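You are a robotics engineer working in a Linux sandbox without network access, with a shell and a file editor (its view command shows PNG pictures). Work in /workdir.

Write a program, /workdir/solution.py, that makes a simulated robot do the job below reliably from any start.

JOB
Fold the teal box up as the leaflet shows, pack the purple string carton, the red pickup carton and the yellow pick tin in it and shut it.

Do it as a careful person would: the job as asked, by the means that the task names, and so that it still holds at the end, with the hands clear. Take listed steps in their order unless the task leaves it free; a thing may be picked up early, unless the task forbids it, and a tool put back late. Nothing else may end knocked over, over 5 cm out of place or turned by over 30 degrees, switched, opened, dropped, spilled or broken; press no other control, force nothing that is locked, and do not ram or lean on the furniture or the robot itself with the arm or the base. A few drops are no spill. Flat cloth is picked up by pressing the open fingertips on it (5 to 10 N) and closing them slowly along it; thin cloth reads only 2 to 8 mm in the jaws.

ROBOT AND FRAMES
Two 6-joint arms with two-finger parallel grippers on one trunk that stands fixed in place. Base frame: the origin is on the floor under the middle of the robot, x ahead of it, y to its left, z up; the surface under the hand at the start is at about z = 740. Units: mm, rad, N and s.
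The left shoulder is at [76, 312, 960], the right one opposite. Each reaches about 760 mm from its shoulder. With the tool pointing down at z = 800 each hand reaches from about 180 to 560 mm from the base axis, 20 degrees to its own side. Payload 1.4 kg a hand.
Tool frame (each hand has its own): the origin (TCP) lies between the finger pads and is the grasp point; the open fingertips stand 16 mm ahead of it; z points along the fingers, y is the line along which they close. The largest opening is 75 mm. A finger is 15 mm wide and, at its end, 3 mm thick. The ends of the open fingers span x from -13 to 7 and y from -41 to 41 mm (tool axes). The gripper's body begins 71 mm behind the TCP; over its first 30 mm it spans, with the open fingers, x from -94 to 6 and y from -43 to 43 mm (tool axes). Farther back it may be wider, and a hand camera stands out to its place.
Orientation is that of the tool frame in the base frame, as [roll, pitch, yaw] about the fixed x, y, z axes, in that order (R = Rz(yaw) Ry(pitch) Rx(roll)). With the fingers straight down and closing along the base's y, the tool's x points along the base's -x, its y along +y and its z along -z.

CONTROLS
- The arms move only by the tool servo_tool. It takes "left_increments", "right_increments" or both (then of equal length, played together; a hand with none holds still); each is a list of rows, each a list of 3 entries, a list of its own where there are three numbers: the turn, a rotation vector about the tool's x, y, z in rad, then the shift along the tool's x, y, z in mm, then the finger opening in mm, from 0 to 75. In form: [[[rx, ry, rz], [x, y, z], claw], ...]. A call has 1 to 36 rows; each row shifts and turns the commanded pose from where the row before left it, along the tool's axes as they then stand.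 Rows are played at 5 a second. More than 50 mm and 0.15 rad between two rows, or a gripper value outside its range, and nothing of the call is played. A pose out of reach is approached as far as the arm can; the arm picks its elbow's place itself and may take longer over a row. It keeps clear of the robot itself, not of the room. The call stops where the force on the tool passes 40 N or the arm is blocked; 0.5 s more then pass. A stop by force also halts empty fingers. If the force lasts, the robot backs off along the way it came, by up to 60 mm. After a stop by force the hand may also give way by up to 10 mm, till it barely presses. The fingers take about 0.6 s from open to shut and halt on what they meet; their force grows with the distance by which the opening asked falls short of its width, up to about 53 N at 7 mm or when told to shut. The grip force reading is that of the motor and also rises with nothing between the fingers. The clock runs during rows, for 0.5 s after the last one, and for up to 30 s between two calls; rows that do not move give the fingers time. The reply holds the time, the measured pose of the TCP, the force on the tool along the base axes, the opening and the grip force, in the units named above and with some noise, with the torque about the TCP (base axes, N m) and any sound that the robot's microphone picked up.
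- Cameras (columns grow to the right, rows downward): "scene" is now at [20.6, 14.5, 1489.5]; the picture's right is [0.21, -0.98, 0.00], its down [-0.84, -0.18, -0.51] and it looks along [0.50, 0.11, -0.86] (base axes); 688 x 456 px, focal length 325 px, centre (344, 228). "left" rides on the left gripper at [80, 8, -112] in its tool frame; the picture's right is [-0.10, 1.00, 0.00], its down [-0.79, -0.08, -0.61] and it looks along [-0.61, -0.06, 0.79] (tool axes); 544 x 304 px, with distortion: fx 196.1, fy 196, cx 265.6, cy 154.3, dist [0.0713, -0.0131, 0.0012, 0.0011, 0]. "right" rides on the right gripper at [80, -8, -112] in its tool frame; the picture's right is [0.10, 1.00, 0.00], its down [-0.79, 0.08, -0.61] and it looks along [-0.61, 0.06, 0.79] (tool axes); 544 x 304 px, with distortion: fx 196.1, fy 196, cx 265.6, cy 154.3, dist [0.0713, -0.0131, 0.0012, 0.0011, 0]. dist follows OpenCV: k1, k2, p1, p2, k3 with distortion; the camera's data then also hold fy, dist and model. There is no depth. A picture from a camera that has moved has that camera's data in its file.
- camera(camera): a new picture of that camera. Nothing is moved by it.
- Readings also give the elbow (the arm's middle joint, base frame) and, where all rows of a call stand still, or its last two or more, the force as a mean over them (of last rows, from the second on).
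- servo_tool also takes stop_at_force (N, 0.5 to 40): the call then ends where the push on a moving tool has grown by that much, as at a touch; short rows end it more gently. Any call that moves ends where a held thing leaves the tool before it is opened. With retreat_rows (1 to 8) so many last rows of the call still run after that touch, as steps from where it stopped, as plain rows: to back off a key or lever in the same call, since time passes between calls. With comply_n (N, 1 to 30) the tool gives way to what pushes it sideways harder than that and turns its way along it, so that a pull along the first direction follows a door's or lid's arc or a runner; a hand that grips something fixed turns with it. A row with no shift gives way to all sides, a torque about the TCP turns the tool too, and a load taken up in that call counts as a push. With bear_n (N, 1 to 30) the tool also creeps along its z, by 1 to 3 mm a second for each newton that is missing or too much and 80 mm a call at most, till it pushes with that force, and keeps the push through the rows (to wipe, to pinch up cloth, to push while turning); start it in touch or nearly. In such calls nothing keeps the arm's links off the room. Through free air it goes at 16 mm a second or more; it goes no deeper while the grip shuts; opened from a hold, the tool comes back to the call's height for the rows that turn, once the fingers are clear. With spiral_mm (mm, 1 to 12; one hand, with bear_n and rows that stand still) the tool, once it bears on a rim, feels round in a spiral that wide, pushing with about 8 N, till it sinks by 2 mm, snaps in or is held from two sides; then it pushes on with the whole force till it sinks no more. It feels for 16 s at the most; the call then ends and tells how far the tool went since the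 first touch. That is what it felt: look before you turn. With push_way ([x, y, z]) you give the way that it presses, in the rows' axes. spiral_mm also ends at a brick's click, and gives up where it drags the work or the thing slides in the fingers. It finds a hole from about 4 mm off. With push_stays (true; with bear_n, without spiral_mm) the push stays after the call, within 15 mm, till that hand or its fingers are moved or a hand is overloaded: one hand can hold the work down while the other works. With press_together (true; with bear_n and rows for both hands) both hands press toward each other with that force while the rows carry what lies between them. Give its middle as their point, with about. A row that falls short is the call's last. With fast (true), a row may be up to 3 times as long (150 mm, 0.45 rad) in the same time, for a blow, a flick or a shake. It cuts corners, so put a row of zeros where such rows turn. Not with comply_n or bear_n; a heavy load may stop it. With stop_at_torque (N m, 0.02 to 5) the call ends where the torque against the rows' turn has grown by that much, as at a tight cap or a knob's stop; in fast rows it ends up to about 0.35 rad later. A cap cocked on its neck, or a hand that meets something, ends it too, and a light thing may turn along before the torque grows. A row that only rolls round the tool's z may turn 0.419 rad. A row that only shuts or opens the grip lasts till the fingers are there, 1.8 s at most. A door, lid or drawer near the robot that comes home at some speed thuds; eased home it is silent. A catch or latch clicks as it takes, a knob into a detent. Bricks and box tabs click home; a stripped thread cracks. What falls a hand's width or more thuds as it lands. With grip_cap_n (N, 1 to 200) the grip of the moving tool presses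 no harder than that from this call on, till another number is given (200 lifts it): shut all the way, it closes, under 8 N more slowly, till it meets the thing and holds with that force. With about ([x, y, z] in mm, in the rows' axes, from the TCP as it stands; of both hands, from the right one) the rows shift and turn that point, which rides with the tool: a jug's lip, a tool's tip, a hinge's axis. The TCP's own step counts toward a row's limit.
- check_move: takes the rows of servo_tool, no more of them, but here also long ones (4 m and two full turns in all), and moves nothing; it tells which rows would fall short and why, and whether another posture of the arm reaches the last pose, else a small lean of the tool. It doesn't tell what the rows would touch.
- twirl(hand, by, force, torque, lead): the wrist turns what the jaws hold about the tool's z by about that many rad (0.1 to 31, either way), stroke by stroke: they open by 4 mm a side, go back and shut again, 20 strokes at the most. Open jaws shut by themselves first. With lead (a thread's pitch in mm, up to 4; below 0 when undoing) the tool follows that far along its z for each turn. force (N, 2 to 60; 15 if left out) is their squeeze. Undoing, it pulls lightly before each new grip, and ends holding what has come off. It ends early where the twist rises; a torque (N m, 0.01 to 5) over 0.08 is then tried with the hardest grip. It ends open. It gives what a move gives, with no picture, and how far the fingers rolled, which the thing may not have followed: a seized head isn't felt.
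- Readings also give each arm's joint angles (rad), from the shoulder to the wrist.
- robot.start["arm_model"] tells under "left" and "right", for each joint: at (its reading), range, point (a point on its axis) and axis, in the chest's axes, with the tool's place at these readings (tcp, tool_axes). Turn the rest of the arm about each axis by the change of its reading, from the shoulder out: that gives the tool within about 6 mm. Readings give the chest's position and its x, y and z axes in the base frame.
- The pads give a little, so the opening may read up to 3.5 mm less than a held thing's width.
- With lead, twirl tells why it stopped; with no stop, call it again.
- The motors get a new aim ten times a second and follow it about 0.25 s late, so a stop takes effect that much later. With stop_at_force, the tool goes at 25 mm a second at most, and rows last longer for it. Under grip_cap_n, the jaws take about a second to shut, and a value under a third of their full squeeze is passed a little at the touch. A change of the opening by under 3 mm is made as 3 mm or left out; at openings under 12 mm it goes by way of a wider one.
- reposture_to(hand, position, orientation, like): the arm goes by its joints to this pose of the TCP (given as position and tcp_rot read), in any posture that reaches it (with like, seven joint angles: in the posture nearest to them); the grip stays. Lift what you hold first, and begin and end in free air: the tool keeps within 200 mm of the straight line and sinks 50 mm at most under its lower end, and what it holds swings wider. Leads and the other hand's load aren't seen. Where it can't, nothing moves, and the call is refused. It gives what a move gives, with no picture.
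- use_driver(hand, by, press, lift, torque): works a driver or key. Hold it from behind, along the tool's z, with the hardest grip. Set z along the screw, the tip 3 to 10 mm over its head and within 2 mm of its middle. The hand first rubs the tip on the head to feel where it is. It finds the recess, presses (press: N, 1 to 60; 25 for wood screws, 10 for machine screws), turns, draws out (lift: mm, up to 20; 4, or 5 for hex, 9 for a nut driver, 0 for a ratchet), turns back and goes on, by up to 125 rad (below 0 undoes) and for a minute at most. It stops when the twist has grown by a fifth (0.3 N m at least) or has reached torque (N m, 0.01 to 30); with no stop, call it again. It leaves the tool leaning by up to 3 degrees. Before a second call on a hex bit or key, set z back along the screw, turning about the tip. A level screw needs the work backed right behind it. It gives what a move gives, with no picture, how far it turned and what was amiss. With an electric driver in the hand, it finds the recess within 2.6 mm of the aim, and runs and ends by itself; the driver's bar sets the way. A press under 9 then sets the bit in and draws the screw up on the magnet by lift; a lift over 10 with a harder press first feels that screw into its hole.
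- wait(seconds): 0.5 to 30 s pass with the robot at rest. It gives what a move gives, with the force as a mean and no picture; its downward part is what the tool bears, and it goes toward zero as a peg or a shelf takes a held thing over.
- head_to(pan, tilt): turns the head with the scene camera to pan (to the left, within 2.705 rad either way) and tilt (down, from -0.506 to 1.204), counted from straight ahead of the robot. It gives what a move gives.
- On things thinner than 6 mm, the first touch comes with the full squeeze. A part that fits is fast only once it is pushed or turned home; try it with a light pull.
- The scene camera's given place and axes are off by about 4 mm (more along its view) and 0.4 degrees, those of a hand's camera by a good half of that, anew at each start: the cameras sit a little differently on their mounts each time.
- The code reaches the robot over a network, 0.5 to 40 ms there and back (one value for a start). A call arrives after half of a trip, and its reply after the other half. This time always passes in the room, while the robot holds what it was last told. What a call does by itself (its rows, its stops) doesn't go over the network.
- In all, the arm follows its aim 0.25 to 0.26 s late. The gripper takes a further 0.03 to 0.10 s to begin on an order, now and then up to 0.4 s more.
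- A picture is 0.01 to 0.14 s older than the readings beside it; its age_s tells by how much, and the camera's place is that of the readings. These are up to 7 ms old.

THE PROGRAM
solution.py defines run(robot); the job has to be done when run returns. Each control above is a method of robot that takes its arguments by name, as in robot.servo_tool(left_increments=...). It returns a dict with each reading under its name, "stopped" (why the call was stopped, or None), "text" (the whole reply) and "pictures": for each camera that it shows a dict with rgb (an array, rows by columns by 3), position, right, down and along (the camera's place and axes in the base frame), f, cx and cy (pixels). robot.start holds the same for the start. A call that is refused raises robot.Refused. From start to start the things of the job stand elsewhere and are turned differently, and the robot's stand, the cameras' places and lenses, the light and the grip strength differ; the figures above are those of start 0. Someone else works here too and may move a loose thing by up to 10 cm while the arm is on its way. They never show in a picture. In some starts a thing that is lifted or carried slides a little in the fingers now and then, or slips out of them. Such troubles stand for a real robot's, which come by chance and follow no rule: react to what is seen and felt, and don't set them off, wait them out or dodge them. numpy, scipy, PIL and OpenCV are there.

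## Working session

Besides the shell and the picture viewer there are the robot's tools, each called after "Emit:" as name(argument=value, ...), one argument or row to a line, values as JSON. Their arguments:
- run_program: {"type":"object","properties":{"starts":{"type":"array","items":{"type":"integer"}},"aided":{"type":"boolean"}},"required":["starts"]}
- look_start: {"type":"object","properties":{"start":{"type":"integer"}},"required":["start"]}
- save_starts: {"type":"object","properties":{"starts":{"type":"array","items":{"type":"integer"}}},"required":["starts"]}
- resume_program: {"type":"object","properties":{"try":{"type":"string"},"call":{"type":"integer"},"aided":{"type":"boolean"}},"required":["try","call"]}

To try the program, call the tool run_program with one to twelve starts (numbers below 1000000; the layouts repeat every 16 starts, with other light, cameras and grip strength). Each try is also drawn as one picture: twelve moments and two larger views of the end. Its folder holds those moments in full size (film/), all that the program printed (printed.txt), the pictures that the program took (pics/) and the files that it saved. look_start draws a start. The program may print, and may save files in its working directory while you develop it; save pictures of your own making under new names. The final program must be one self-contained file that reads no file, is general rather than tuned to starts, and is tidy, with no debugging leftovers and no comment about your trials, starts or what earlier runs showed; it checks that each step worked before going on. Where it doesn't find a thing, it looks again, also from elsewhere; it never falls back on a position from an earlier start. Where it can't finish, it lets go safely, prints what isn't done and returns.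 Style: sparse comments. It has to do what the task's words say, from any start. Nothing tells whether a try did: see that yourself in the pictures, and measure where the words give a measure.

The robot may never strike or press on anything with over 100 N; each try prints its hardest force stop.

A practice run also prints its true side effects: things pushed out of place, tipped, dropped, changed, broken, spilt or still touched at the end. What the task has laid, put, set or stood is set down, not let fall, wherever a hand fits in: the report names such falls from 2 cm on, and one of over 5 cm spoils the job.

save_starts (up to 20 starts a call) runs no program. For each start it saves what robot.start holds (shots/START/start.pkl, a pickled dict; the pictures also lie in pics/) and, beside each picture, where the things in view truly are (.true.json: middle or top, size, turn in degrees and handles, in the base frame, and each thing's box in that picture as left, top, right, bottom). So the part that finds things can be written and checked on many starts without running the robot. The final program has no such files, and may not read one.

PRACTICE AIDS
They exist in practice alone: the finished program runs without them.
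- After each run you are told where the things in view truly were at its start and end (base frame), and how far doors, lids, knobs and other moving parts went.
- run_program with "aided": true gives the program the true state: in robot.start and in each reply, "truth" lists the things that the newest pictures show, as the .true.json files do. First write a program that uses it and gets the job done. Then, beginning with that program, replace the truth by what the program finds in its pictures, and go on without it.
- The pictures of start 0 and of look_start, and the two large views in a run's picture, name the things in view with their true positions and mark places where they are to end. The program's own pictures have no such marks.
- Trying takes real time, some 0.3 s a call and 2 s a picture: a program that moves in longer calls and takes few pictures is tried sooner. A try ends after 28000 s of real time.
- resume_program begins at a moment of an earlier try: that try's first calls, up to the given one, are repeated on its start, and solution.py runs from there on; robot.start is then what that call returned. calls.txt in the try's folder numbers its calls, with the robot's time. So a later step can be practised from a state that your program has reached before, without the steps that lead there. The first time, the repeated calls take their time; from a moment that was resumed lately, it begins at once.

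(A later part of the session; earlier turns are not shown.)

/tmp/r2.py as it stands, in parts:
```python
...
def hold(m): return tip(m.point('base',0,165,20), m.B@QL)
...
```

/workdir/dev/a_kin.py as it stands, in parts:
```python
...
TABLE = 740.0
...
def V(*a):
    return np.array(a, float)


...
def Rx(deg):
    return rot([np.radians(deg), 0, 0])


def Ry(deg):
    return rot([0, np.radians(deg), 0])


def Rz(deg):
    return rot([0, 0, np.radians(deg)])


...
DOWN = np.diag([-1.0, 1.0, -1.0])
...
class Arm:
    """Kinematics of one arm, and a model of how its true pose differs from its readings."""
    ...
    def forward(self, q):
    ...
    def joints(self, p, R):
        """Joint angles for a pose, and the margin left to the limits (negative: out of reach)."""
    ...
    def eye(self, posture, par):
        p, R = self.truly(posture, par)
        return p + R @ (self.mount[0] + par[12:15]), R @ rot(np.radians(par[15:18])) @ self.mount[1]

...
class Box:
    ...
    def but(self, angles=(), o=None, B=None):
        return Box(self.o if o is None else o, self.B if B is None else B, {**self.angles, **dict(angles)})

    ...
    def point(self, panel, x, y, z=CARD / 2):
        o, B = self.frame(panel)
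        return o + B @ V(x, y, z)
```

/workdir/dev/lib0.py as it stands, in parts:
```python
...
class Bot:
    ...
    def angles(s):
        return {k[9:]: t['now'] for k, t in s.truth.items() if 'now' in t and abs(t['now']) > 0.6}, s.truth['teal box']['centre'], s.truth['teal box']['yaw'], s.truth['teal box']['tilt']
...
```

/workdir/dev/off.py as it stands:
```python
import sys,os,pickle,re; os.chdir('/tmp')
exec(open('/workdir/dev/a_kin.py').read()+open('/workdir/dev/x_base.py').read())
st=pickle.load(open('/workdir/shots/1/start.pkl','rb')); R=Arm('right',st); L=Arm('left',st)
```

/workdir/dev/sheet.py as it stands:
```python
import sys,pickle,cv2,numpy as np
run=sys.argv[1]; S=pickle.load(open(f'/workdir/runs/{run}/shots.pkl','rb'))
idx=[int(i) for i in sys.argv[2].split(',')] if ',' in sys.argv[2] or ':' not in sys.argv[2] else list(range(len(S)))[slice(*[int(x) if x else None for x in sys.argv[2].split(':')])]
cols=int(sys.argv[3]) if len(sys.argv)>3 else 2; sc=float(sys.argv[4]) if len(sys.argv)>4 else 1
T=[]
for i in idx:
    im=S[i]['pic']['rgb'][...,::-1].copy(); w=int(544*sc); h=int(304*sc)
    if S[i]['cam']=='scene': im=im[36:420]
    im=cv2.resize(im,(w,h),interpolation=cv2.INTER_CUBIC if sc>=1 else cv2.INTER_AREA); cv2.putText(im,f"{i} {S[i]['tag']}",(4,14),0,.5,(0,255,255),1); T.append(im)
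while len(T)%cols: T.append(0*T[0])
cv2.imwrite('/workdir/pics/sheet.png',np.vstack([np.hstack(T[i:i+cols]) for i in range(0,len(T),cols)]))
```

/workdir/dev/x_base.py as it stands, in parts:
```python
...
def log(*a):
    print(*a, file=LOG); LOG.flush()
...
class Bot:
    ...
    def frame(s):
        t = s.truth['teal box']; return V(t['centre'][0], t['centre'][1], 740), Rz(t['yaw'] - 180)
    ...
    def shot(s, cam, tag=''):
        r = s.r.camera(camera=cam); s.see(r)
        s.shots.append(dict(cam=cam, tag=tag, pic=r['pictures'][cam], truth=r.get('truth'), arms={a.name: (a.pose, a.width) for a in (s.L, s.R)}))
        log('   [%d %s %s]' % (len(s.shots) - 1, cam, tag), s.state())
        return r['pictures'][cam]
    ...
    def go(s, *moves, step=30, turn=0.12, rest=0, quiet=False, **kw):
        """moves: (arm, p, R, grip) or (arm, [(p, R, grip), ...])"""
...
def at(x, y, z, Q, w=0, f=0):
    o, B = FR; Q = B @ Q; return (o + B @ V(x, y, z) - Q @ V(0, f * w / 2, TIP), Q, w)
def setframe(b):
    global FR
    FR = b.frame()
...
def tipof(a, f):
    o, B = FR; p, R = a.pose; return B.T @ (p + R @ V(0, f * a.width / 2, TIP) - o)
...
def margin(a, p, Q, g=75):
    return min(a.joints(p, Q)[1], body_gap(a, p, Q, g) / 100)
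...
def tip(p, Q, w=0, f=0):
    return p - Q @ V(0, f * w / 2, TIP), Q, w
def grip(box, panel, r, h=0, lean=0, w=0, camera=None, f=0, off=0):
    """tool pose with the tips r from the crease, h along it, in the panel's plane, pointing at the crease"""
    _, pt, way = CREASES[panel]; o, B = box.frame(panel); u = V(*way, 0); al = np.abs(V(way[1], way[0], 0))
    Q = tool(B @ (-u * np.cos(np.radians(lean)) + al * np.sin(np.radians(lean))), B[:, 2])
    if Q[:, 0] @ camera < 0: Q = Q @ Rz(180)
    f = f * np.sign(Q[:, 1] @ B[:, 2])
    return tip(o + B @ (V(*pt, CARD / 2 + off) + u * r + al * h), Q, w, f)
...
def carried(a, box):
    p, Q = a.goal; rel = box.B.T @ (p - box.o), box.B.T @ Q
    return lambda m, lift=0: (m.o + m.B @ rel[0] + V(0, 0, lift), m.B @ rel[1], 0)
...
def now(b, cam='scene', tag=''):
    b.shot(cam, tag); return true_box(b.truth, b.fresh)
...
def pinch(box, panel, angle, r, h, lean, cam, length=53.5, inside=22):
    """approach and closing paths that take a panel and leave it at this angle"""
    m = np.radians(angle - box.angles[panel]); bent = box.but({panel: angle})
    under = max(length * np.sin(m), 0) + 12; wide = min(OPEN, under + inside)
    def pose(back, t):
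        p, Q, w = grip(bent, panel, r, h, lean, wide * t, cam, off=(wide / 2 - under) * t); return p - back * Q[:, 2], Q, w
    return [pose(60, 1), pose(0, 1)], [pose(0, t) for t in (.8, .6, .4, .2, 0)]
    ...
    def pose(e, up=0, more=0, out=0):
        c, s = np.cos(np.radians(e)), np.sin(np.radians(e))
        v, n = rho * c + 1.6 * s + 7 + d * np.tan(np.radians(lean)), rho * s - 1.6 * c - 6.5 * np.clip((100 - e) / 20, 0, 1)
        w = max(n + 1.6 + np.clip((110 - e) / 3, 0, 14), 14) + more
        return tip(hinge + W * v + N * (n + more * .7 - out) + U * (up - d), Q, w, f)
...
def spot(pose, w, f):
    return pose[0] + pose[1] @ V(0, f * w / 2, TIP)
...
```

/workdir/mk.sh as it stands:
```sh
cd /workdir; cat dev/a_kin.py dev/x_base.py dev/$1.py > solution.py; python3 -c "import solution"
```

```bash
cd /workdir; cat > /tmp/t.py <<'E'
exec(open('/workdir/dev/off.py').read())
np.set_printoptions(precision=2)
S=pickle.load(open('/workdir/runs/030_start1/states.pkl','rb')); k=min(S,key=lambda c:abs(c-260.5))
for d,F,T in zip(pickle.loads(S[k])[:2],(V(1.2,-7.6,7.5),V(-1.6,-1.7,9.3)),(V(.14,.16,-.02),V(-.04,.06,.03))):
    a=Arm.__new__(Arm); a.__dict__=d
    q=a.joints(*a.read)[0]; dq=a.joints(*a.aim)[0]-q
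    p,_,P,A=a.forward(q); J=np.cross(A,p-P)/1000; tau=-(J@F+A@T)
    print(np.degrees(dq),tau,tau/dq)
E
python3 /tmp/t.py
```

```text
[-0.53  2.86  1.52  2.35  1.23 -0.79] [-2.03  4.77  4.26  2.01  0.54 -0.32] [220.05  95.58 160.69  48.94  24.99  22.9 ]
[ 0.13  2.23  1.09 -2.55  0.86 -0.27] [ 0.49  2.73  0.76 -0.75  0.1  -0.  ] [214.72  70.3   40.08  16.88   6.65   0.94]
```

```bash
cd /workdir; cat >> dev/x_base.py <<'E'
STIFF = V(80, 80, 80, 22, 12, 12)
def pushing(a, pose, force, f=0):
    """the aim at which the arm, pushing with this force, comes to rest at the pose"""
    p, Q, w = pose; q = a.joints(p, Q)[0]; p0, Q0, P, A = a.forward(q)
    p1, Q1 = a.forward(q + np.cross(A, spot((p, Q), w, f) - P) @ force / 1000 / STIFF)[:2]
    return p + p1 - p0, Q1 @ Q0.T @ Q, w
def elev(a):
    z = FR[1].T @ a.pose[1][:, 2]; return np.degrees(np.arctan2(-z[2], -z[1]))
E
cat > dev/e14.py <<'E'
RESUME = '036_start1'
def main(b, robot):
    setframe(b); L, R = b.L, b.R
    box = now(b); setframe(b)
    def wall(fw, rest):
        top = np.interp(rest, (70, 145, 180), (2, 12, 90)); return box.but({'front': fw, 'top': top, 'inner': rest - top})
    H = Rx(15) @ DOWN
    def pin():
        b.go((R, [at(20, -40, 110, H), at(20, -40, 10, H)]), rest=0); b.go((R, [at(20, -40, -20, H)]), rest=1, step=6)
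    def hand(el, lean): return box.B @ Rx(el - 90) @ Ry(-lean) @ DOWN
    LOW = 125
    def lift(fw, back=0, F=0, el=33):
        Q = hand(el, 0); o, B = wall(fw, 0).frame('front')
        return pushing(L, tip(o + B @ V(0, LOW, -26 * np.tan(np.radians(max(el - fw, 0)))) - back * Q[:, 2], Q, 75, 1), B[:, 2] * F, 1)
    def vee(a, lean, Fy, Fz, fw=88, d=27):
        m = wall(fw, a); lo = m.point('front', 0, LOW, 0); up = m.point('inner', 0, 151.4 + d, 0); y = box.B.T @ (lo - up)
        el = min(np.degrees(np.arctan2(y[1], -y[2])), 88)
        return pushing(L, tip(lo, hand(el, lean), np.linalg.norm(y), 1), box.B @ V(0, -Fy, -Fz)), el
    def fwof(): t = tipof(L, 1); return np.degrees(np.arctan2(t[2] - 1.6, t[1] - 91.5) + 1.6 / 33), np.hypot(t[2] - 1.6, t[1] - 91.5)
    def tell(tag): log('     fingers', tipof(L, -1), tipof(L, 1), 'el %.1f' % elev(L), 'fw,r', V(*fwof())); b.shot('left', tag)
    pin()
    b.go((L, [lift(24, back=110), lift(24, back=45)]), rest=1); b.go((L, [lift(24)]), rest=1, step=12); tell('under')
    F = 0
    for C in ((35, 45, 55, 65), (72, 78), (85,), (87,)):
        b.go((L, [lift(fw, F=F + np.interp(fw, (30, 88), (0, 6.5))) for fw in C]), rest=1); tell('fw%d' % C[-1])
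        F += (C[-1] - fwof()[0]) * .12
    log('F', F)
    for a, lean, Fz in ((60, 0, 0), (75, 0, 1), (90, 4, 2), (105, 8, 4), (120, 12, 6), (135, 16, 8), (150, 20, 10), (165, 22, 10)):
        P, el = vee(a, lean, 6.5 + F, Fz); log('plan', a, 'el %.1f w %.1f' % (el, P[2]), round(margin(L, *P), 2))
        b.go((L, [P]), rest=2, step=12); tell('a%d' % a)
    p, Q, w = P
    b.go((L, [(p, Q, 0)]), rest=4); tell('shut'); b.shot('right'); log([l for l in b.last['text'].split('\n') if 'ound' in l or 'click' in l])
E
sh mk.sh e14
```

```text
(no output)
```

Emit:
resume_program(
  try="036_start1",
  call=167,
  aided=true,
)

```text
start 1: the program ran to its end; ended at 292 s after 33 calls; force stops 0; side effects: order box is still touched; order box inner is still touched; picture: runs/038_start1/film.png
truly, at the start (base frame, mm): teal box middle [424.0, -125.0, 741.0], turned -177.0 degrees; purple string carton middle [483.0, 184.0, 750.0], turned -95.0 degrees; teal box inside top [424.0, -127.0, 743.0], turned -177.0 degrees; red pickup carton middle [396.0, 186.0, 753.0], turned -102.0 degrees; yellow pick tin middle [656.0, 148.0, 749.0], turned -2.0 degrees; teal box right side middle [296.0, -132.0, 741.0], turned to -0.0 degrees (shut 90.0, open 0.0); teal box right front ear middle [290.0, -14.0, 741.0], turned to -0.0 degrees (shut 90.0, open 0.0); teal box right back ear middle [302.0, -249.0, 741.0], turned to 0.0 degrees (shut 90.0, open 0.0); teal box front wall middle [418.0, -7.0, 741.0], turned to -0.0 degrees (shut 90.0, open 0.0); teal box wall top middle [416.0, 23.0, 741.0], turned to -0.0 degrees (shut 90.0, open 0.0); teal box inner wall middle [415.0, 52.0, 741.0], turned to -0.0 degrees (shut 90.0, open 0.0); teal box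 back wall middle [430.0, -243.0, 741.0], turned to -0.0 degrees (shut 90.0, open 0.0); caddy middle [500.0, 440.0, 756.0], turned -90.0 degrees; teal box right lid wing middle [318.0, -366.0, 741.0], turned to 0.0 degrees (shut 90.0, open 0.0); teal box left side middle [552.0, -118.0, 741.0], turned to 0.0 degrees (shut 90.0, open 0.0); teal box left front ear middle [546.0, -1.0, 741.0], turned to -0.0 degrees (shut 90.0, open 0.0)
truly, at the end (base frame, mm): teal box middle [393.0, -220.0, 741.0], turned 177.0 degrees; purple string carton middle [483.0, 184.0, 750.0], turned -95.0 degrees; teal box inside top [392.0, -222.0, 743.0], turned 177.0 degrees; yellow pick tin middle [656.0, 148.0, 749.0], turned -2.0 degrees; teal box inner wall middle [396.0, -161.0, 803.0], turned to 74.3 degrees (shut 90.0, open 0.0); teal box wall top middle [397.0, -134.0, 798.0], turned to 5.4 degrees (shut 90.0, open 0.0); teal box front wall middle [397.0, -131.0, 768.0], turned to 95.2 degrees (shut 90.0, open 0.0); teal box back wall middle [386.0, -338.0, 741.0], turned to 0.1 degrees (shut 90.0, open 0.0); teal box left back ear middle [468.0, -317.0, 775.0], turned to 82.7 degrees (shut 90.0, open 0.0); teal box right front ear middle [315.0, -139.0, 774.0], turned to 111.6 degrees (shut 90.0, open 0.0); teal box left side middle [501.0, -226.0, 767.0], turned to 75.2 degrees (shut 90.0, open 0.0); teal box left front ear middle [479.0, -148.0, 774.0], turned to 111.4 degrees (shut 90.0, open 0.0); teal box right back ear middle [308.0, -306.0, 775.0], turned to 86.4 degrees (shut 90.0, open 0.0); teal box right side middle [284.0, -214.0, 767.0], turned to 75.2 degrees (shut 90.0, open 0.0); teal box lid middle [380.0, -451.0, 742.0], turned to -0.1 degrees (shut 90.0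, open 0.0); teal box left lid wing middle [497.0, -461.0, 742.0], turned to 1.2 degrees (shut 90.0, open 0.0)
truly, parts that move: teal box right side turns from 90 (shut) to 0 (open) degrees: -0 at the start, -0 to 75.2 on the way, 75.2 at the end; teal box right front ear turns from 90 (shut) to 0 (open) degrees: -0 at the start, -0 to 111.6 on the way, 111.6 at the end; teal box right back ear turns from 90 (shut) to 0 (open) degrees: 0 at the start, 0 to 86.5 on the way, 86.4 at the end; teal box front wall turns from 90 (shut) to 0 (open) degrees: -0 at the start, -0 to 95.5 on the way, 95.2 at the end; teal box wall top turns from 90 (shut) to 0 (open) degrees: -0 at the start, -0 to 6 on the way, 5.4 at the end; teal box inner wall turns from 90 (shut) to 0 (open) degrees: -0 at the start, -0 to 74.3 on the way, 74.3 at the end; teal box back wall turns from 90 (shut) to 0 (open) degrees: -0 at the start, -0 to 0.1 on the way, 0.1 at the end; teal box right lid wing turns from 90 (shut) to 0 (open) degrees: 0 at the start, 0 to 0 on the way, 0 at the end
```

```bash
cd /workdir; r=$(ls runs | tail -1); sed -E 's/ (lbe|rbe|llw)=[-0-9.]+\??//g' runs/$r/log.txt; python3 dev/sheet.py $r 1: 4 .75
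```

```text
   [0 scene ] fw=30.6 iw=70.5 lfe=81.2 ls=73.4 rfe=86.1 rs=71.5 wt=1.2 box [392.0, -220.0, 742.0] 177.0 tilt 0
268 right tip [ 23.4 -38.3  14.2] err [3.4 1.7 4.2] rot [ 0.4 -0.4  0. ] F [-2.7 -0.4  0.9] w 0.0  
270 right tip [ 22.1 -37.7   3.5] err [ 2.2  2.3 23.5] rot [ 0.5 -0.3 -0.3] F [-2.3 -2.1 11.7] w 0.0  
273 left tip [ -1.9 142.1  66.4] err [-1.9  0.4  0.4] rot [-0.2  0.2  0. ] F [-3.1  2.6  1.3] w 72.2  
275 left tip [ -0.1 105.3  43. ] err [-0.   1.3  1.5] rot [ 0.2  0.1 -0. ] F [-1.2  0.8  1.4] w 72.2  
     fingers [-0.  85.5 73.2] [ -0.1 125.   12.8] el 33.2 fw,r [21.3 35.3]
   [1 left under] fw=30.7 iw=70.5 lfe=81.1 ls=73.4 rfe=86.1 rs=71.5 wt=1.2 box [393.0, -220.0, 741.0] 177.0 tilt 0
276 left tip [-1.3 84.8 62.7] err [  2.7  10.  -17.9] rot [2.2 1.1 1.5] F [ 1.9  2.4 -2.6] w 72.2  
     fingers [-0.4 65.4 93.1] [ -0.2 104.2  32.2] el 32.5 fw,r [70.2 33.2]
   [2 left fw65] fw=64.9 iw=70.4 lfe=81.1 ls=73.4 rfe=86.1 rs=71.5 wt=1.2 box [393.0, -220.0, 741.0] 177.0 tilt 0
277 left tip [-1.5 78.4 65. ] err [  4.5  12.5 -17.3] rot [2.6 1.2 2. ] F [ 0.1  4.8 -1.6] w 72.2  
     fingers [-0.5 58.8 95.4] [-0.5 98.1 34.7] el 32.9 fw,r [81.6 33.8]
   [3 left fw78] fw=75.4 iw=70.4 lfe=84.4 ls=72.6 rfe=86.1 rs=71.5 wt=1.2 box [393.0, -220.0, 741.0] 177.0 tilt 0
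278 left tip [-1.8 74.7 65.8] err [  5.2  13.1 -15.3] rot [2.5 0.9 2.3] F [-1.5  4.9 -0.6] w 72.5  
     fingers [-0.9 54.9 96.2] [-0.7 94.5 35.4] el 33.1 fw,r [87.7 33.9]
   [4 left fw85] fw=81.7 iw=70.4 lfe=86.6 ls=72.4 rfe=86.5 rs=71.4 wt=1.2 box [393.0, -220.0, 741.0] 177.0 tilt 0
279 left tip [-1.7 74.5 65.6] err [  5.4  13.6 -14.5] rot [2.5 0.9 2.2] F [-1.6  5.3 -0.5] w 72.2  
     fingers [-0.7 54.8 95.8] [-0.7 94.3 35.4] el 33.2 fw,r [88.  33.9]
   [5 left fw87] fw=81.8 iw=70.4 lfe=86.7 ls=72.4 rfe=86.5 rs=71.4 wt=1.2 box [393.0, -220.0, 741.0] 177.0 tilt 0
F -1.5074271111961246
plan 60 el 28.6 w 48.0 0.7
281 left tip [-1.8 79.7 56.3] err [ 4.8  8.4 -8.6] rot [2.2 1.  1.3] F [0.4 2.7 0.1] w 48.7  
     fingers [-0.8 67.8 77.5] [-0.8 91.7 35.1] el 29.5 fw,r [92.4 33.5]
   [6 left a60] fw=86.7 iw=66.9 lfe=90.0 ls=72.4 rfe=91.2 rs=71.4 box [392.0, -220.0, 741.0] 177.0 tilt 0
plan 75 el 36.3 w 44.5 0.8
282 left tip [-1.  76.5 54.7] err [ 5.6  6.9 -3.3] rot [0.2 0.8 1. ] F [ 0.7  2.7 -0.1] w 45.6  
     fingers [-1.  63.3 73.3] [-1.  89.7 36.1] el 35.4 fw,r [95.8 34.5]
   [7 left a75] fw=90.7 iw=66.5 lfe=96.5 ls=72.7 rfe=97.8 rs=71.7 box [392.0, -220.0, 741.0] 177.0 tilt 0
plan 90 el 44.2 w 40.4 0.92
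283 left tip [-1.4 74.  55.4] err [6.8 5.2 4.6] rot [-0.8  0.5  0.6] F [-0.1  4.7  0.6] w 40.3  
     fingers [-1.5 60.4 70.3] [-1.4 87.5 40.5] el 42.3 fw,r [98.6 39.1]
   [8 left a90] fw=94.3 iw=66.6 lfe=104.8 ls=73.3 rfe=104.2 rs=72.7 wt=1.5 box [392.0, -220.0, 741.0] 177.0 tilt 0
plan 105 el 52.1 w 35.7 0.88
285 left tip [-1.8 74.5 56. ] err [10.2  3.1 18.4] rot [-2.5  0.2  0.3] F [0.9 5.9 6.3] w 35.6  
     fingers [-1.8 61.  67.5] [-1.8 88.1 44.4] el 49.6 fw,r [97.3 43. ]
   [9 left a105] fw=94.9 iw=66.8 lfe=106.8 ls=73.2 rfe=106.5 rs=73.3 wt=4.2 box [392.0, -220.0, 741.0] 177.0 tilt 0
plan 120 el 60.1 w 30.3 0.82
286 left tip [-1.9 74.  58.1] err [14.4 -1.2 33.6] rot [-4.  -0.7  0.4] F [0.9 6.6 9.3] w 30.4  
     fingers [-2.  61.3 66.4] [-1.9 86.7 49.8] el 56.8 fw,r [98.4 48.4]
   [10 left a120] fw=95.0 iw=68.2 lfe=107.7 ls=73.6 rfe=107.7 rs=73.6 wt=4.9 box [393.0, -220.0, 741.0] 177.0 tilt 0
plan 135 el 68.2 w 24.5 0.73
287 left tip [-3.1 74.5 60.3] err [19.1 -5.1 48.1] rot [-4.5 -2.2  0.5] F [-3.1  9.6 12.2] w 24.5  
     fingers [-2.3 63.4 65.4] [-2.  85.7 55.1] el 64.9 fw,r [99.  53.8]
   [11 left a135] fw=95.3 iw=70.0 lfe=108.8 ls=74.0 rfe=108.8 rs=74.0 wt=4.7 box [393.0, -220.0, 741.0] 177.0 tilt 0
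plan 150 el 78.3 w 19.4 0.53
289 left tip [-4.  74.8 62. ] err [22.9 -7.1 61.4] rot [-4.2 -3.8  0.8] F [-2.3  8.1 15.9] w 19.8  
     fingers [-3.1 65.2 64.5] [-2.8 84.4 59.5] el 75.2 fw,r [99.8 58.4]
   [12 left a150] fw=95.4 iw=71.0 lfe=109.7 ls=74.3 rfe=109.7 rs=74.3 wt=5.1 box [393.0, -220.0, 741.0] 177.0 tilt 0
plan 165 el 88.0 w 16.0 0.26
290 left tip [-3.8 73.4 63.8] err [22.3 -4.  64.9] rot [-3.2 -4.5  0.7] F [-3.2  8.4 15.2] w 16.4  
     fingers [-3.  65.3 64.6] [-2.7 81.7 63. ] el 84.3 fw,r [101.9  62.2]
   [13 left a165] fw=95.5 iw=71.3 lfe=110.6 ls=74.7 rfe=110.6 rs=74.7 wt=6.0 box [393.0, -220.0, 741.0] 177.0 tilt 0
292 left tip [-3.9 66.8 64.1] err [ 21.9 -10.4  65.5] rot [-4.3 -5.2  0.6] F [-2.7  7.4 14.9] w 0.0  
     fingers [-2.9 66.9 64.1] [-2.9 66.9 64.1] el 83.2 fw,r [114.3  67.2]
   [14 left shut] fw=95.2 iw=74.3 lfe=111.4 ls=75.2 rfe=111.5 rs=75.2 wt=5.4 box [393.0, -220.0, 741.0] 177.0 tilt 0
   [15 right ] fw=95.2 iw=74.3 lfe=111.4 ls=75.2 rfe=111.6 rs=75.2 wt=5.4 box [393.0, -220.0, 741.0] 177.0 tilt 0
[]
```

View /workdir/pics/sheet.png

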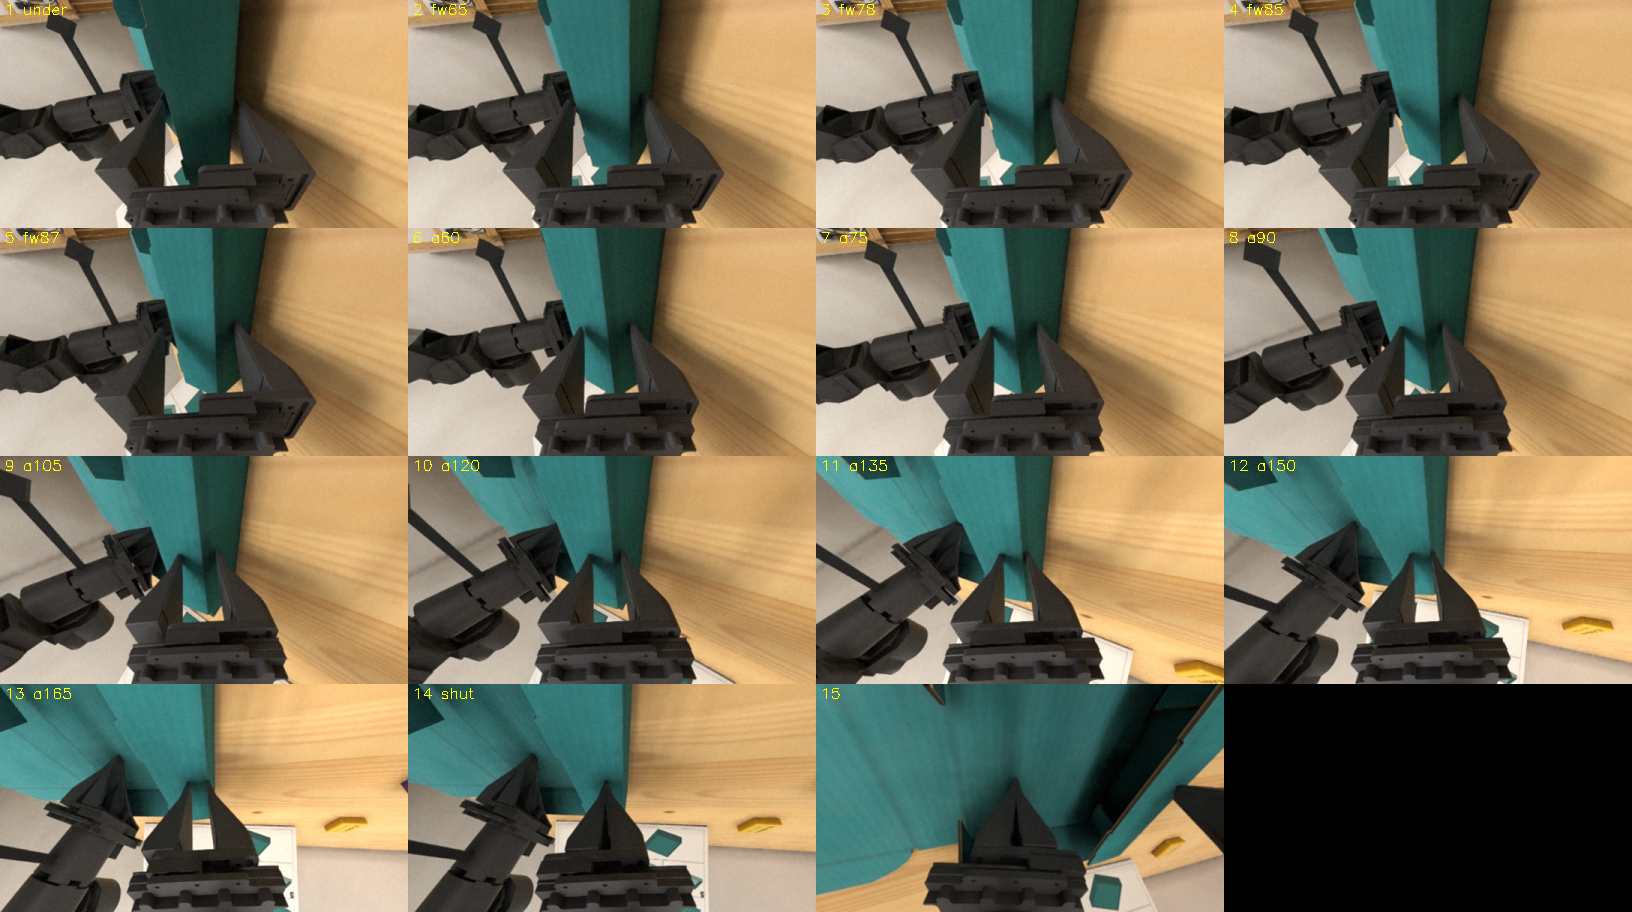

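```bash
cd /workdir
cat > dev/e15.py <<'E'
RESUME = '025_start1'
def main(b, robot):
    setframe(b); L, R = b.L, b.R
    def slide(x, y):
        box = now(b); hold = carried(L, box); m = box.but(o=V(x, y, TABLE), B=np.eye(3))
        b.go((L, [hold(box, 6), hold(m, 6), hold(m, -14)]), rest=1, step=12)
    b.go((R, V(330, -330, 930), DOWN, 0), quiet=True)
    slide(400, -230)
    for side in ('far', 'near'):
        box = now(b); setframe(b); sx = 1 if side == 'far' else -1; Q = box.B @ Rz(-90) @ Ry(-10) @ DOWN; log(Q[:, 0])
        def press(a, F, out=0, up=0):
            o, B = box.but({side: a}).frame(side)
            return pushing(R, tip(o + B @ V(sx * 144, -10, -2 - out) + V(0, 0, up), Q), F * (B[:, 2] - .35 * sx * B[:, 0] * (a < 150)))
        a0 = box.angles[side]
        b.go((R, [press(a0, 0, 14, 60), press(a0, 0, 14)]), rest=0, step=45, turn=.145)
        b.go((R, [press(a, np.interp(a, (75, 135), (0, 5.5))) for a in np.linspace(a0, 135, 7)]), rest=1); b.shot('right', '135')
        for a, F in ((150, 9), (160, 12), (170, 16)):
            b.go((R, [press(a, F)]), rest=3, step=10); b.shot('right', str(a))
        b.go((R, [press(a, 0, 3) for a in np.linspace(150, 70, 6)] + [press(70, 0, 10, 60)]), rest=0); b.shot('right', 'free')
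    b.go((R, V(330, -330, 930), DOWN, 0), quiet=True); b.shot('scene')
E
sh mk.sh e15
```

```text
(no output)
```

Emit:
resume_program(
  try="025_start1",
  call=95,
  aided=true,
)

```text
start 1: the program ran to its end; ended at 198 s after 29 calls; force stops 0; side effects: order box inner is still touched; picture: runs/039_start1/film.png
truly, at the start (base frame, mm): teal box middle [424.0, -125.0, 741.0], turned -177.0 degrees; purple string carton middle [483.0, 184.0, 750.0], turned -95.0 degrees; teal box inside top [424.0, -127.0, 743.0], turned -177.0 degrees; red pickup carton middle [396.0, 186.0, 753.0], turned -102.0 degrees; yellow pick tin middle [656.0, 148.0, 749.0], turned -2.0 degrees; teal box right side middle [296.0, -132.0, 741.0], turned to -0.0 degrees (shut 90.0, open 0.0); teal box right front ear middle [290.0, -14.0, 741.0], turned to -0.0 degrees (shut 90.0, open 0.0); teal box right back ear middle [302.0, -249.0, 741.0], turned to 0.0 degrees (shut 90.0, open 0.0); teal box front wall middle [418.0, -7.0, 741.0], turned to -0.0 degrees (shut 90.0, open 0.0); teal box wall top middle [416.0, 23.0, 741.0], turned to -0.0 degrees (shut 90.0, open 0.0); teal box inner wall middle [415.0, 52.0, 741.0], turned to -0.0 degrees (shut 90.0, open 0.0); teal box back wall middle [430.0, -243.0, 741.0], turned to -0.0 degrees (shut 90.0, open 0.0); caddy middle [500.0, 440.0, 756.0], turned -90.0 degrees; teal box right lid wing middle [318.0, -366.0, 741.0], turned to 0.0 degrees (shut 90.0, open 0.0); teal box left side middle [552.0, -118.0, 741.0], turned to 0.0 degrees (shut 90.0, open 0.0); teal box left front ear middle [546.0, -1.0, 741.0], turned to -0.0 degrees (shut 90.0, open 0.0)
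truly, at the end (base frame, mm): teal box middle [402.0, -238.0, 741.0], turned -180.0 degrees; purple string carton middle [483.0, 184.0, 750.0], turned -95.0 degrees; teal box inside top [402.0, -240.0, 743.0], turned -180.0 degrees; red pickup carton middle [396.0, 186.0, 753.0], turned -102.0 degrees; yellow pick tin middle [656.0, 148.0, 749.0], turned -2.0 degrees; teal box inner wall middle [401.0, -68.0, 762.0], turned to 34.1 degrees (shut 90.0, open 0.0); teal box wall top middle [401.0, -90.0, 743.0], turned to 8.9 degrees (shut 90.0, open 0.0); teal box front wall middle [402.0, -120.0, 742.0], turned to 1.1 degrees (shut 90.0, open 0.0); teal box left front ear middle [509.0, -120.0, 767.0], turned to -1.3 degrees (shut 90.0, open 0.0); teal box right front ear middle [291.0, -122.0, 766.0], turned to -1.1 degrees (shut 90.0, open 0.0); teal box right back ear middle [293.0, -357.0, 767.0], turned to -0.0 degrees (shut 90.0, open 0.0); teal box right side middle [292.0, -239.0, 767.0], turned to 71.1 degrees (shut 90.0, open 0.0); teal box back wall middle [403.0, -357.0, 742.0], turned to 0.0 degrees (shut 90.0, open 0.0); teal box left side middle [509.0, -238.0, 768.0], turned to 77.7 degrees (shut 90.0, open 0.0); teal box right lid wing middle [286.0, -474.0, 742.0], turned to 0.2 degrees (shut 90.0, open 0.0); teal box left back ear middle [511.0, -355.0, 767.0], turned to -1.2 degrees (shut 90.0, open 0.0)
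truly, parts that move: teal box right side turns from 90 (shut) to 0 (open) degrees: -0 at the start, -0 to 112 on the way, 71.1 at the end; teal box right front ear turns from 90 (shut) to 0 (open) degrees: -0 at the start, -1.2 to -0 on the way, -1.1 at the end; teal box right back ear turns from 90 (shut) to 0 (open) degrees: 0 at the start, 0 to 0 on the way, -0 at the end; teal box front wall turns from 90 (shut) to 0 (open) degrees: -0 at the start, -0 to 1.9 on the way, 1.1 at the end; teal box wall top turns from 90 (shut) to 0 (open) degrees: -0 at the start, -0 to 9.8 on the way, 8.9 at the end; teal box inner wall turns from 90 (shut) to 0 (open) degrees: -0 at the start, -0 to 35.1 on the way, 34.1 at the end; teal box back wall turns from 90 (shut) to 0 (open) degrees: -0 at the start, -0 to -0 on the way, 0 at the end; teal box right lid wing turns from 90 (shut) to 0 (open) degrees: 0 at the start, 0 to 0.2 on the way, 0.2 at the end
```

```bash
cd /workdir; r=$(ls runs | tail -1); cat runs/$r/log.txt; python3 dev/sheet.py $r 2: 4 .7
```

```text
   [0 scene ] fw=1.9 iw=33.7 lbe=-0.9? lfe=-1.3 ls=73.9 rfe=-1.1 rs=71.1 wt=9.8 box [414.0, -140.0, 742.0] -179.0 tilt 0
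171 left tip [-0.6 75.6 20.5] err [ 4.8 -5.6 13.9] rot [-1.9 -1.1 -0.6] F [-2.4  2.6  4.1] w 2.2  
   [1 scene ] iw=35.1 lbe=-0.9? lfe=-1.3 ls=73.9 rfe=-1.1 rs=71.0 wt=9.5 box [400.0, -234.0, 742.0] 180.0 tilt 0
[-0.   1.  -0.2]
174 right tip [132.6 -11.1  40.9] err [ 2.4 -1.2  3.4] rot [ 0.1 -0.3 -0.1] F [-10.9  -2.4   0.9] w 0.0  
176 right tip [ 81.1 -10.6  28.5] err [30.8  1.7 13.2] rot [ 0.4 -6.6 -1.1] F [ 9.  -0.5  1.5] w 0.0  
   [2 right 135] fw=0.8 iw=34.1 lbe=-0.8 lfe=-1.3 llw=1.4 ls=128.4 rfe=-1.1 rs=71.0 wt=9.1 box [397.0, -234.0, 741.0] 179.0 tilt 0
178 right tip [83.6 -8.4 18.8] err [54.   4.7 20.6] rot [  1.3 -11.5  -1.5] F [ 5.9 -1.4  4.9] w 0.0  
   [3 right 150] fw=1.1 iw=33.8 lbe=-1.4 lfe=-1.7 llw=1.4 ls=135.1 rfe=-1.1 rs=70.9 wt=9.0 box [394.0, -234.0, 741.0] 179.0 tilt 0
179 right tip [90.1 -8.  13.4] err [66.4  6.8 28.7] rot [  1.8 -14.4  -1.5] F [6.3 0.4 8. ] w 0.0  
   [4 right 160] fw=1.1 iw=33.9 lbe=-1.6 lfe=-1.9 llw=1.4 ls=135.4 rfe=-1.1 rs=70.9 wt=9.0 box [394.0, -234.0, 741.0] 179.0 tilt 0
181 right tip [90.2 -9.5  0.4] err [71.7  7.4 30. ] rot [  1.9 -15.1  -2.1] F [ 4.2 -0.8  9.3] w 0.0  
   [5 right 170] fw=1.0 iw=33.7 lbe=-1.3 lfe=-1.3 llw=1.4 ls=113.3 rfe=-1.1 rs=70.8 wt=9.0 box [383.0, -235.0, 742.0] 177.0 tilt 0
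183 right tip [144.2  -3.   90.9] err [-1.8 -1.5 -6.1] rot [-0.5  0.6 -0.1] F [-6.2 -0.5 -2.8] w 0.0  
   [6 right free] fw=1.9 iw=32.9 lbe=-1.3 lfe=-1.3 llw=1.4 ls=78.0 rfe=-1.1 rs=70.8 wt=8.6 box [378.0, -240.0, 742.0] 177.0 tilt 0
   [7 scene ] fw=1.9 iw=32.9 lbe=-1.3 lfe=-1.3 llw=1.4 ls=78.0 rfe=-1.1 rs=70.8 wt=8.6 box [378.0, -240.0, 742.0] 177.0 tilt 0
[ 0.1  1.  -0.2]
186 right tip [-129.1  -10.1   36.1] err [ 2.9 -0.1  0.2] rot [ 0.  -0.4 -0.3] F [3.8 0.3 0.9] w 0.0  
188 right tip [-82.3 -13.2  31.2] err [-15.7  -1.8  -1.7] rot [-0.4  2.9  0.5] F [-3.3  0.8  2.2] w 0.0  
   [8 right 135] fw=1.3 iw=33.8 lbe=-1.3 lfe=-1.3 llw=1.4? ls=77.8 rfe=-1.1 rs=102.0 wt=8.8 box [392.0, -240.0, 741.0] 179.0 tilt 0
190 right tip [-88.4 -11.3  22.3] err [-23.2  -1.2  -3.2] rot [-0.2  5.   0.9] F [-4.6  0.1  2.5] w 0.0  
   [9 right 150] fw=1.2 iw=34.0 lbe=-1.3 lfe=-1.3 llw=1.4? ls=77.7 rfe=-1.1 rs=105.8 wt=8.9 box [401.0, -239.0, 741.0] -180.0 tilt 0
191 right tip [-98.4 -11.7  13.7] err [-20.4  -0.   -0.8] rot [-0.   4.4  0.8] F [-2.3 -0.3  4.5] w 0.0  
   [10 right 160] fw=1.2 iw=34.0 lbe=-1.3 lfe=-1.3 llw=1.4? ls=77.7 rfe=-1.1 rs=108.4 wt=8.9 box [402.0, -238.0, 741.0] -180.0 tilt 0
193 right tip [-103.3  -13.     1.1] err [-12.1   1.9   0.4] rot [0.4 2.7 0.5] F [-0.6  1.5  2.6] w 0.0  
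   [11 right 170] fw=1.2 iw=34.0 lbe=-1.3 lfe=-1.3 llw=1.4? ls=77.7 rfe=-1.1 rs=112.0 wt=9.0 box [402.0, -238.0, 741.0] -180.0 tilt 0
195 right tip [-155.5   -5.3   94.4] err [-2.4  0.1 -2.5] rot [-0.3  0.2 -0.1] F [ 0.9 -2.5 -3.6] w 0.0  
   [12 right free] fw=1.1 iw=34.1 lbe=-1.3? lfe=-1.3 llw=1.4? ls=77.7 rfe=-1.1 rs=71.1 wt=8.9 box [402.0, -238.0, 741.0] -180.0 tilt 0
   [13 scene ] fw=1.1 iw=34.1 lbe=-1.2 lfe=-1.3 llw=1.4? ls=77.7 rfe=-1.1 rs=71.1 wt=8.9 box [402.0, -238.0, 741.0] -180.0 tilt 0
```

View /workdir/pics/sheet.png

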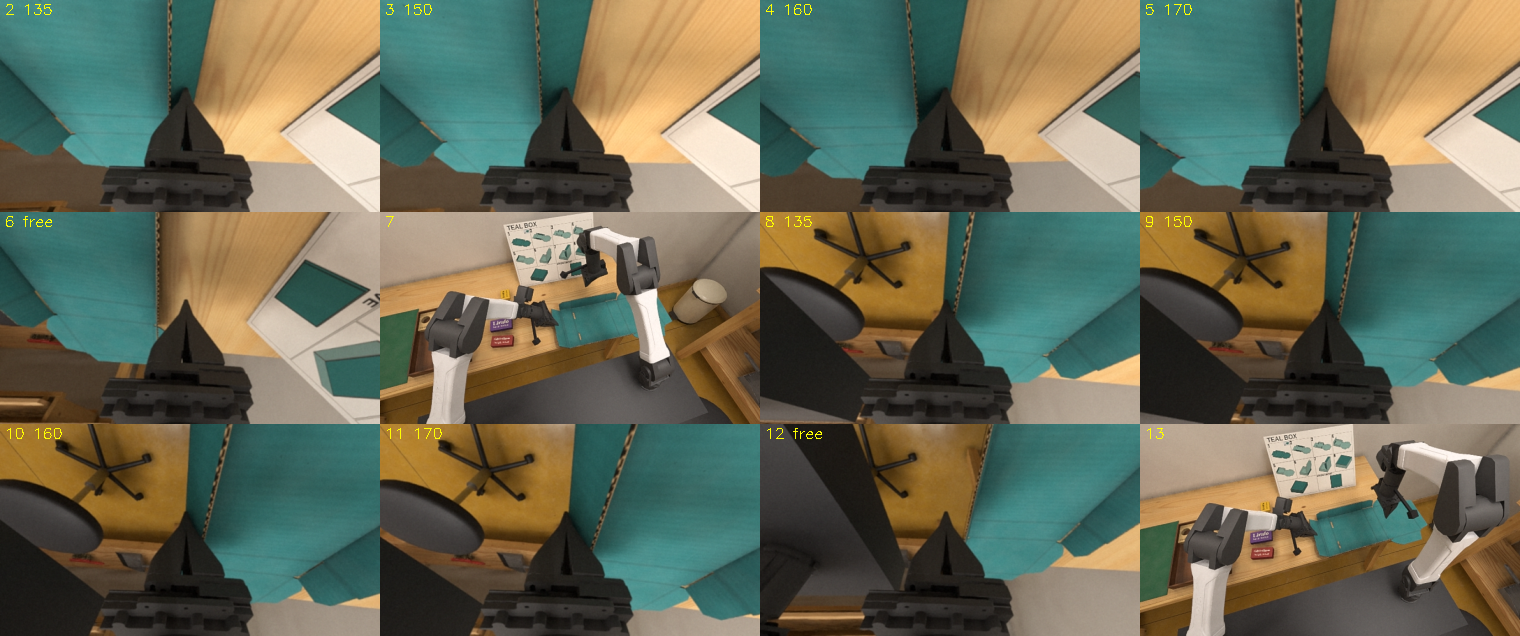

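```bash
cd /workdir
cat > dev/e15.py <<'E'
RESUME = '025_start1'
def main(b, robot):
    setframe(b); L, R = b.L, b.R; cam = V(0, -1, 0)
    def slide(x, y, dz=-8):
        box = now(b); hold = carried(L, box); m = box.but(o=V(x, y, TABLE), B=np.eye(3))
        b.go((L, [hold(box, 8), hold(m, 8), hold(m, dz)]), rest=1, step=12, quiet=True)
    b.go((R, V(330, -330, 930), DOWN, 0), quiet=True)
    for side, xc, lean, waits in (('far', 385, 15, (0, 10, 30)), ('near', 360, 35, (30, 30))):
        slide(xc, -165, 0)
        m = now(b); setframe(b)
        def pose(a, w=0, dz=0, r=14):
            p, Q, w = grip(m.but({side: a}), side, r, -20, lean, w, cam); return p + V(0, 0, dz), Q, w
        a0 = max(m.angles[side], 80)
        b.go((R, [pose(a0, 50, r=110)]), quiet=True)
        for wait in waits:
            b.go((R, [pose(a0, 50)]), quiet=True); b.go((R, [pose(a0, 0)]), rest=3, quiet=True)
            P = [pose(a, 0, -6) for a in np.linspace(a0, 154, 14)]; P = [p for p in P if margin(R, *p) > .03]; log(len(P))
            b.go((R, P), rest=2); now(b, 'right', 'top')
            if wait: robot.wait(seconds=wait)
            b.go((R, [pose(a) for a in np.linspace(145, 90, 6)] + [pose(90, 50)]), rest=2, quiet=True); m = now(b, 'right', 'released %d' % wait); a0 = 85
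        b.go((R, [pose(90, 50, r=120)]), quiet=True)
    b.go((R, V(330, -330, 930), DOWN, 0), quiet=True); b.shot('scene')
E
sh mk.sh e15
```

```text
(no output)
```

Emit:
resume_program(
  try="025_start1",
  call=95,
  aided=true,
)

```text
start 1: the program ran to its end; ended at 334 s after 47 calls; force stops 0; side effects: order box inner is still touched; picture: runs/040_start1/film.png
truly, at the start (base frame, mm): teal box middle [424.0, -125.0, 741.0], turned -177.0 degrees; purple string carton middle [483.0, 184.0, 750.0], turned -95.0 degrees; teal box inside top [424.0, -127.0, 743.0], turned -177.0 degrees; red pickup carton middle [396.0, 186.0, 753.0], turned -102.0 degrees; yellow pick tin middle [656.0, 148.0, 749.0], turned -2.0 degrees; teal box right side middle [296.0, -132.0, 741.0], turned to -0.0 degrees (shut 90.0, open 0.0); teal box right front ear middle [290.0, -14.0, 741.0], turned to -0.0 degrees (shut 90.0, open 0.0); teal box right back ear middle [302.0, -249.0, 741.0], turned to 0.0 degrees (shut 90.0, open 0.0); teal box front wall middle [418.0, -7.0, 741.0], turned to -0.0 degrees (shut 90.0, open 0.0); teal box wall top middle [416.0, 23.0, 741.0], turned to -0.0 degrees (shut 90.0, open 0.0); teal box inner wall middle [415.0, 52.0, 741.0], turned to -0.0 degrees (shut 90.0, open 0.0); teal box back wall middle [430.0, -243.0, 741.0], turned to -0.0 degrees (shut 90.0, open 0.0); caddy middle [500.0, 440.0, 756.0], turned -90.0 degrees; teal box right lid wing middle [318.0, -366.0, 741.0], turned to 0.0 degrees (shut 90.0, open 0.0); teal box left side middle [552.0, -118.0, 741.0], turned to 0.0 degrees (shut 90.0, open 0.0); teal box left front ear middle [546.0, -1.0, 741.0], turned to -0.0 degrees (shut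 90.0, open 0.0)
truly, at the end (base frame, mm): teal box middle [364.0, -166.0, 741.0], turned -180.0 degrees; purple string carton middle [483.0, 184.0, 750.0], turned -95.0 degrees; teal box inside top [364.0, -168.0, 743.0], turned -180.0 degrees; red pickup carton middle [396.0, 186.0, 753.0], turned -102.0 degrees; yellow pick tin middle [656.0, 148.0, 749.0], turned -2.0 degrees; teal box inner wall middle [363.0, 4.0, 766.0], turned to 32.1 degrees (shut 90.0, open 0.0); teal box wall top middle [363.0, -18.0, 747.0], turned to 8.8 degrees (shut 90.0, open 0.0); teal box front wall middle [364.0, -48.0, 744.0], turned to 4.5 degrees (shut 90.0, open 0.0); teal box left front ear middle [479.0, -48.0, 765.0], turned to -10.3 degrees (shut 90.0, open 0.0); teal box right front ear middle [254.0, -49.0, 768.0], turned to -13.2 degrees (shut 90.0, open 0.0); teal box right back ear middle [255.0, -283.0, 768.0], turned to -13.4 degrees (shut 90.0, open 0.0); teal box back wall middle [364.0, -284.0, 742.0], turned to 0.0 degrees (shut 90.0, open 0.0); teal box lid middle [365.0, -397.0, 742.0], turned to -0.0 degrees (shut 90.0, open 0.0); teal box left side middle [474.0, -165.0, 767.0], turned to 70.3 degrees (shut 90.0, open 0.0); teal box right side middle [262.0, -166.0, 768.0], turned to 88.0 degrees (shut 90.0, open 0.0); teal box right lid wing middle [247.0, -401.0, 742.0], turned to 0.1 degrees (shut 90.0, open 0.0)
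truly, parts that move: teal box right side turns from 90 (shut) to 0 (open) degrees: -0 at the start, -0 to 147.4 on the way, 88 at the end; teal box right front ear turns from 90 (shut) to 0 (open) degrees: -0 at the start, -27.5 to -0 on the way, -13.2 at the end; teal box right back ear turns from 90 (shut) to 0 (open) degrees: 0 at the start, -27.8 to 0 on the way, -13.4 at the end; teal box front wall turns from 90 (shut) to 0 (open) degrees: -0 at the start, -0 to 4.6 on the way, 4.5 at the end; teal box wall top turns from 90 (shut) to 0 (open) degrees: -0 at the start, -0 to 10.5 on the way, 8.8 at the end; teal box inner wall turns from 90 (shut) to 0 (open) degrees: -0 at the start, -0 to 34.1 on the way, 32.1 at the end; teal box back wall turns from 90 (shut) to 0 (open) degrees: -0 at the start, -0 to 0.5 on the way, 0 at the end; teal box right lid wing turns from 90 (shut) to 0 (open) degrees: 0 at the start, 0 to 0.2 on the way, 0.1 at the end
```

```bash
cd /workdir; r=$(ls runs | tail -1); cat runs/$r/log.txt
```

```text
   [0 scene ] fw=1.9 iw=33.7 lbe=-0.9? lfe=-1.3 ls=73.9 rfe=-1.1 rs=71.1 wt=9.8 box [414.0, -140.0, 742.0] -179.0 tilt 0
   [1 scene ] fw=1.9 iw=33.8 lbe=-0.9? lfe=-1.3 ls=73.9 rfe=-1.1 rs=71.1 wt=9.7 box [387.0, -165.0, 742.0] -179.0 tilt 0
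13
180 right tip [ 94.7 -23.    8.6] err [ 4.8 -2.6  5.5] rot [ 0.3 -0.6 -1.6] F [ 1.9 -0.   4. ] w 2.2  
   [2 right top] fw=1.9 iw=33.9 lbe=-26.7 lfe=-26.8 llw=1.4 ls=146.4 rfe=-1.1 rs=71.0 wt=10.0 box [389.0, -166.0, 743.0] -180.0 tilt 1
   [3 right released 0] fw=2.0 iw=33.9 lbe=-9.6 lfe=-9.6 llw=1.4 ls=80.0 rfe=-1.1 rs=71.0 wt=10.1 box [386.0, -165.0, 742.0] -180.0 tilt 0
13
189 right tip [ 92.9 -18.3   7.5] err [3.2 1.7 4.5] rot [ 0.7 -0.4 -0.3] F [0.3 0.4 5.9] w 2.5  
   [4 right top] fw=1.9 iw=33.9 lbe=-21.0 lfe=-20.9 llw=1.4 ls=146.7 rfe=-1.1 rs=71.0 wt=10.5 box [388.0, -164.0, 742.0] -179.0 tilt 0
   [5 right released 10] fw=2.0 iw=34.0 lbe=-14.1 lfe=-13.9 llw=1.3 ls=88.4 rfe=-1.1 rs=70.9 wt=10.2 box [386.0, -164.0, 742.0] -180.0 tilt 0
13
209 right tip [ 93.  -18.9   7.9] err [3.3 1.  4.9] rot [ 0.6 -0.4 -0.2] F [0.8 0.2 4.8] w 2.5  
   [6 right top] fw=1.9 iw=34.0 lbe=-23.0 lfe=-22.9 llw=1.3 ls=147.1 rfe=-1.0 rs=70.9 wt=10.2 box [389.0, -165.0, 742.0] -179.0 tilt 0
   [7 right released 30] fw=1.9 iw=34.1 lbe=-15.1 lfe=-14.7 llw=1.3 ls=88.7 rfe=-1.0 rs=70.9 wt=10.1 box [387.0, -165.0, 742.0] -179.0 tilt 0
   [8 scene ] fw=1.9 iw=34.1 lbe=-15.1 lfe=-14.7 llw=1.3 ls=88.7 rfe=-1.0 rs=70.9 wt=10.1 box [387.0, -165.0, 742.0] -179.0 tilt 0
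   [9 scene ] fw=1.9 iw=33.9 lbe=-15.1 lfe=-14.7 llw=1.3 ls=88.7 rfe=-1.0 rs=70.9 wt=9.8 box [363.0, -164.0, 742.0] 180.0 tilt 0
13
255 right tip [-82.9 -21.   12.1] err [ 7.1 -0.7  9.5] rot [ 1.1 -2.7  2.1] F [-3.5 -0.8  7.5] w 2.5  
   [10 right top] fw=2.5 iw=33.9 lbe=-15.1? lfe=-6.9 llw=1.3? ls=59.1 rbe=-11.7 rfe=-12.4 rs=143.2 wt=9.6 box [370.0, -164.0, 743.0] -178.0 tilt 1
   [11 right released 30] fw=4.5 iw=32.1 lbe=-15.1? lfe=-11.1 llw=1.3? ls=71.4 rbe=-12.3 rfe=-12.3 rs=86.9 wt=8.9 box [364.0, -166.0, 742.0] -180.0 tilt 0
13
295 right tip [-85.3 -20.8  10.9] err [ 4.5 -0.7  8.3] rot [ 0.7 -1.8  1.2] F [-3.8 -0.5  5.6] w 2.2  ['the right forearm leant on something, up to 5 N']
   [12 right top] fw=3.9 iw=33.0 lbe=-15.1? lfe=-5.3 llw=1.3? ls=52.1 rbe=-20.4 rfe=-20.3 rs=145.6 wt=8.9 box [367.0, -165.0, 742.0] -179.0 tilt 0
   [13 right released 30] fw=4.6 iw=32.1 lbe=-15.1? lfe=-10.3 llw=1.3? ls=70.3 rbe=-13.4 rfe=-13.2 rs=88.0 wt=8.8 box [364.0, -166.0, 741.0] -180.0 tilt 0
   [14 scene ] fw=4.5 iw=32.1 lbe=-15.1? lfe=-10.3 llw=1.3? ls=70.3 rbe=-13.4 rfe=-13.2 rs=88.0 wt=8.8 box [364.0, -166.0, 741.0] -180.0 tilt 0
```

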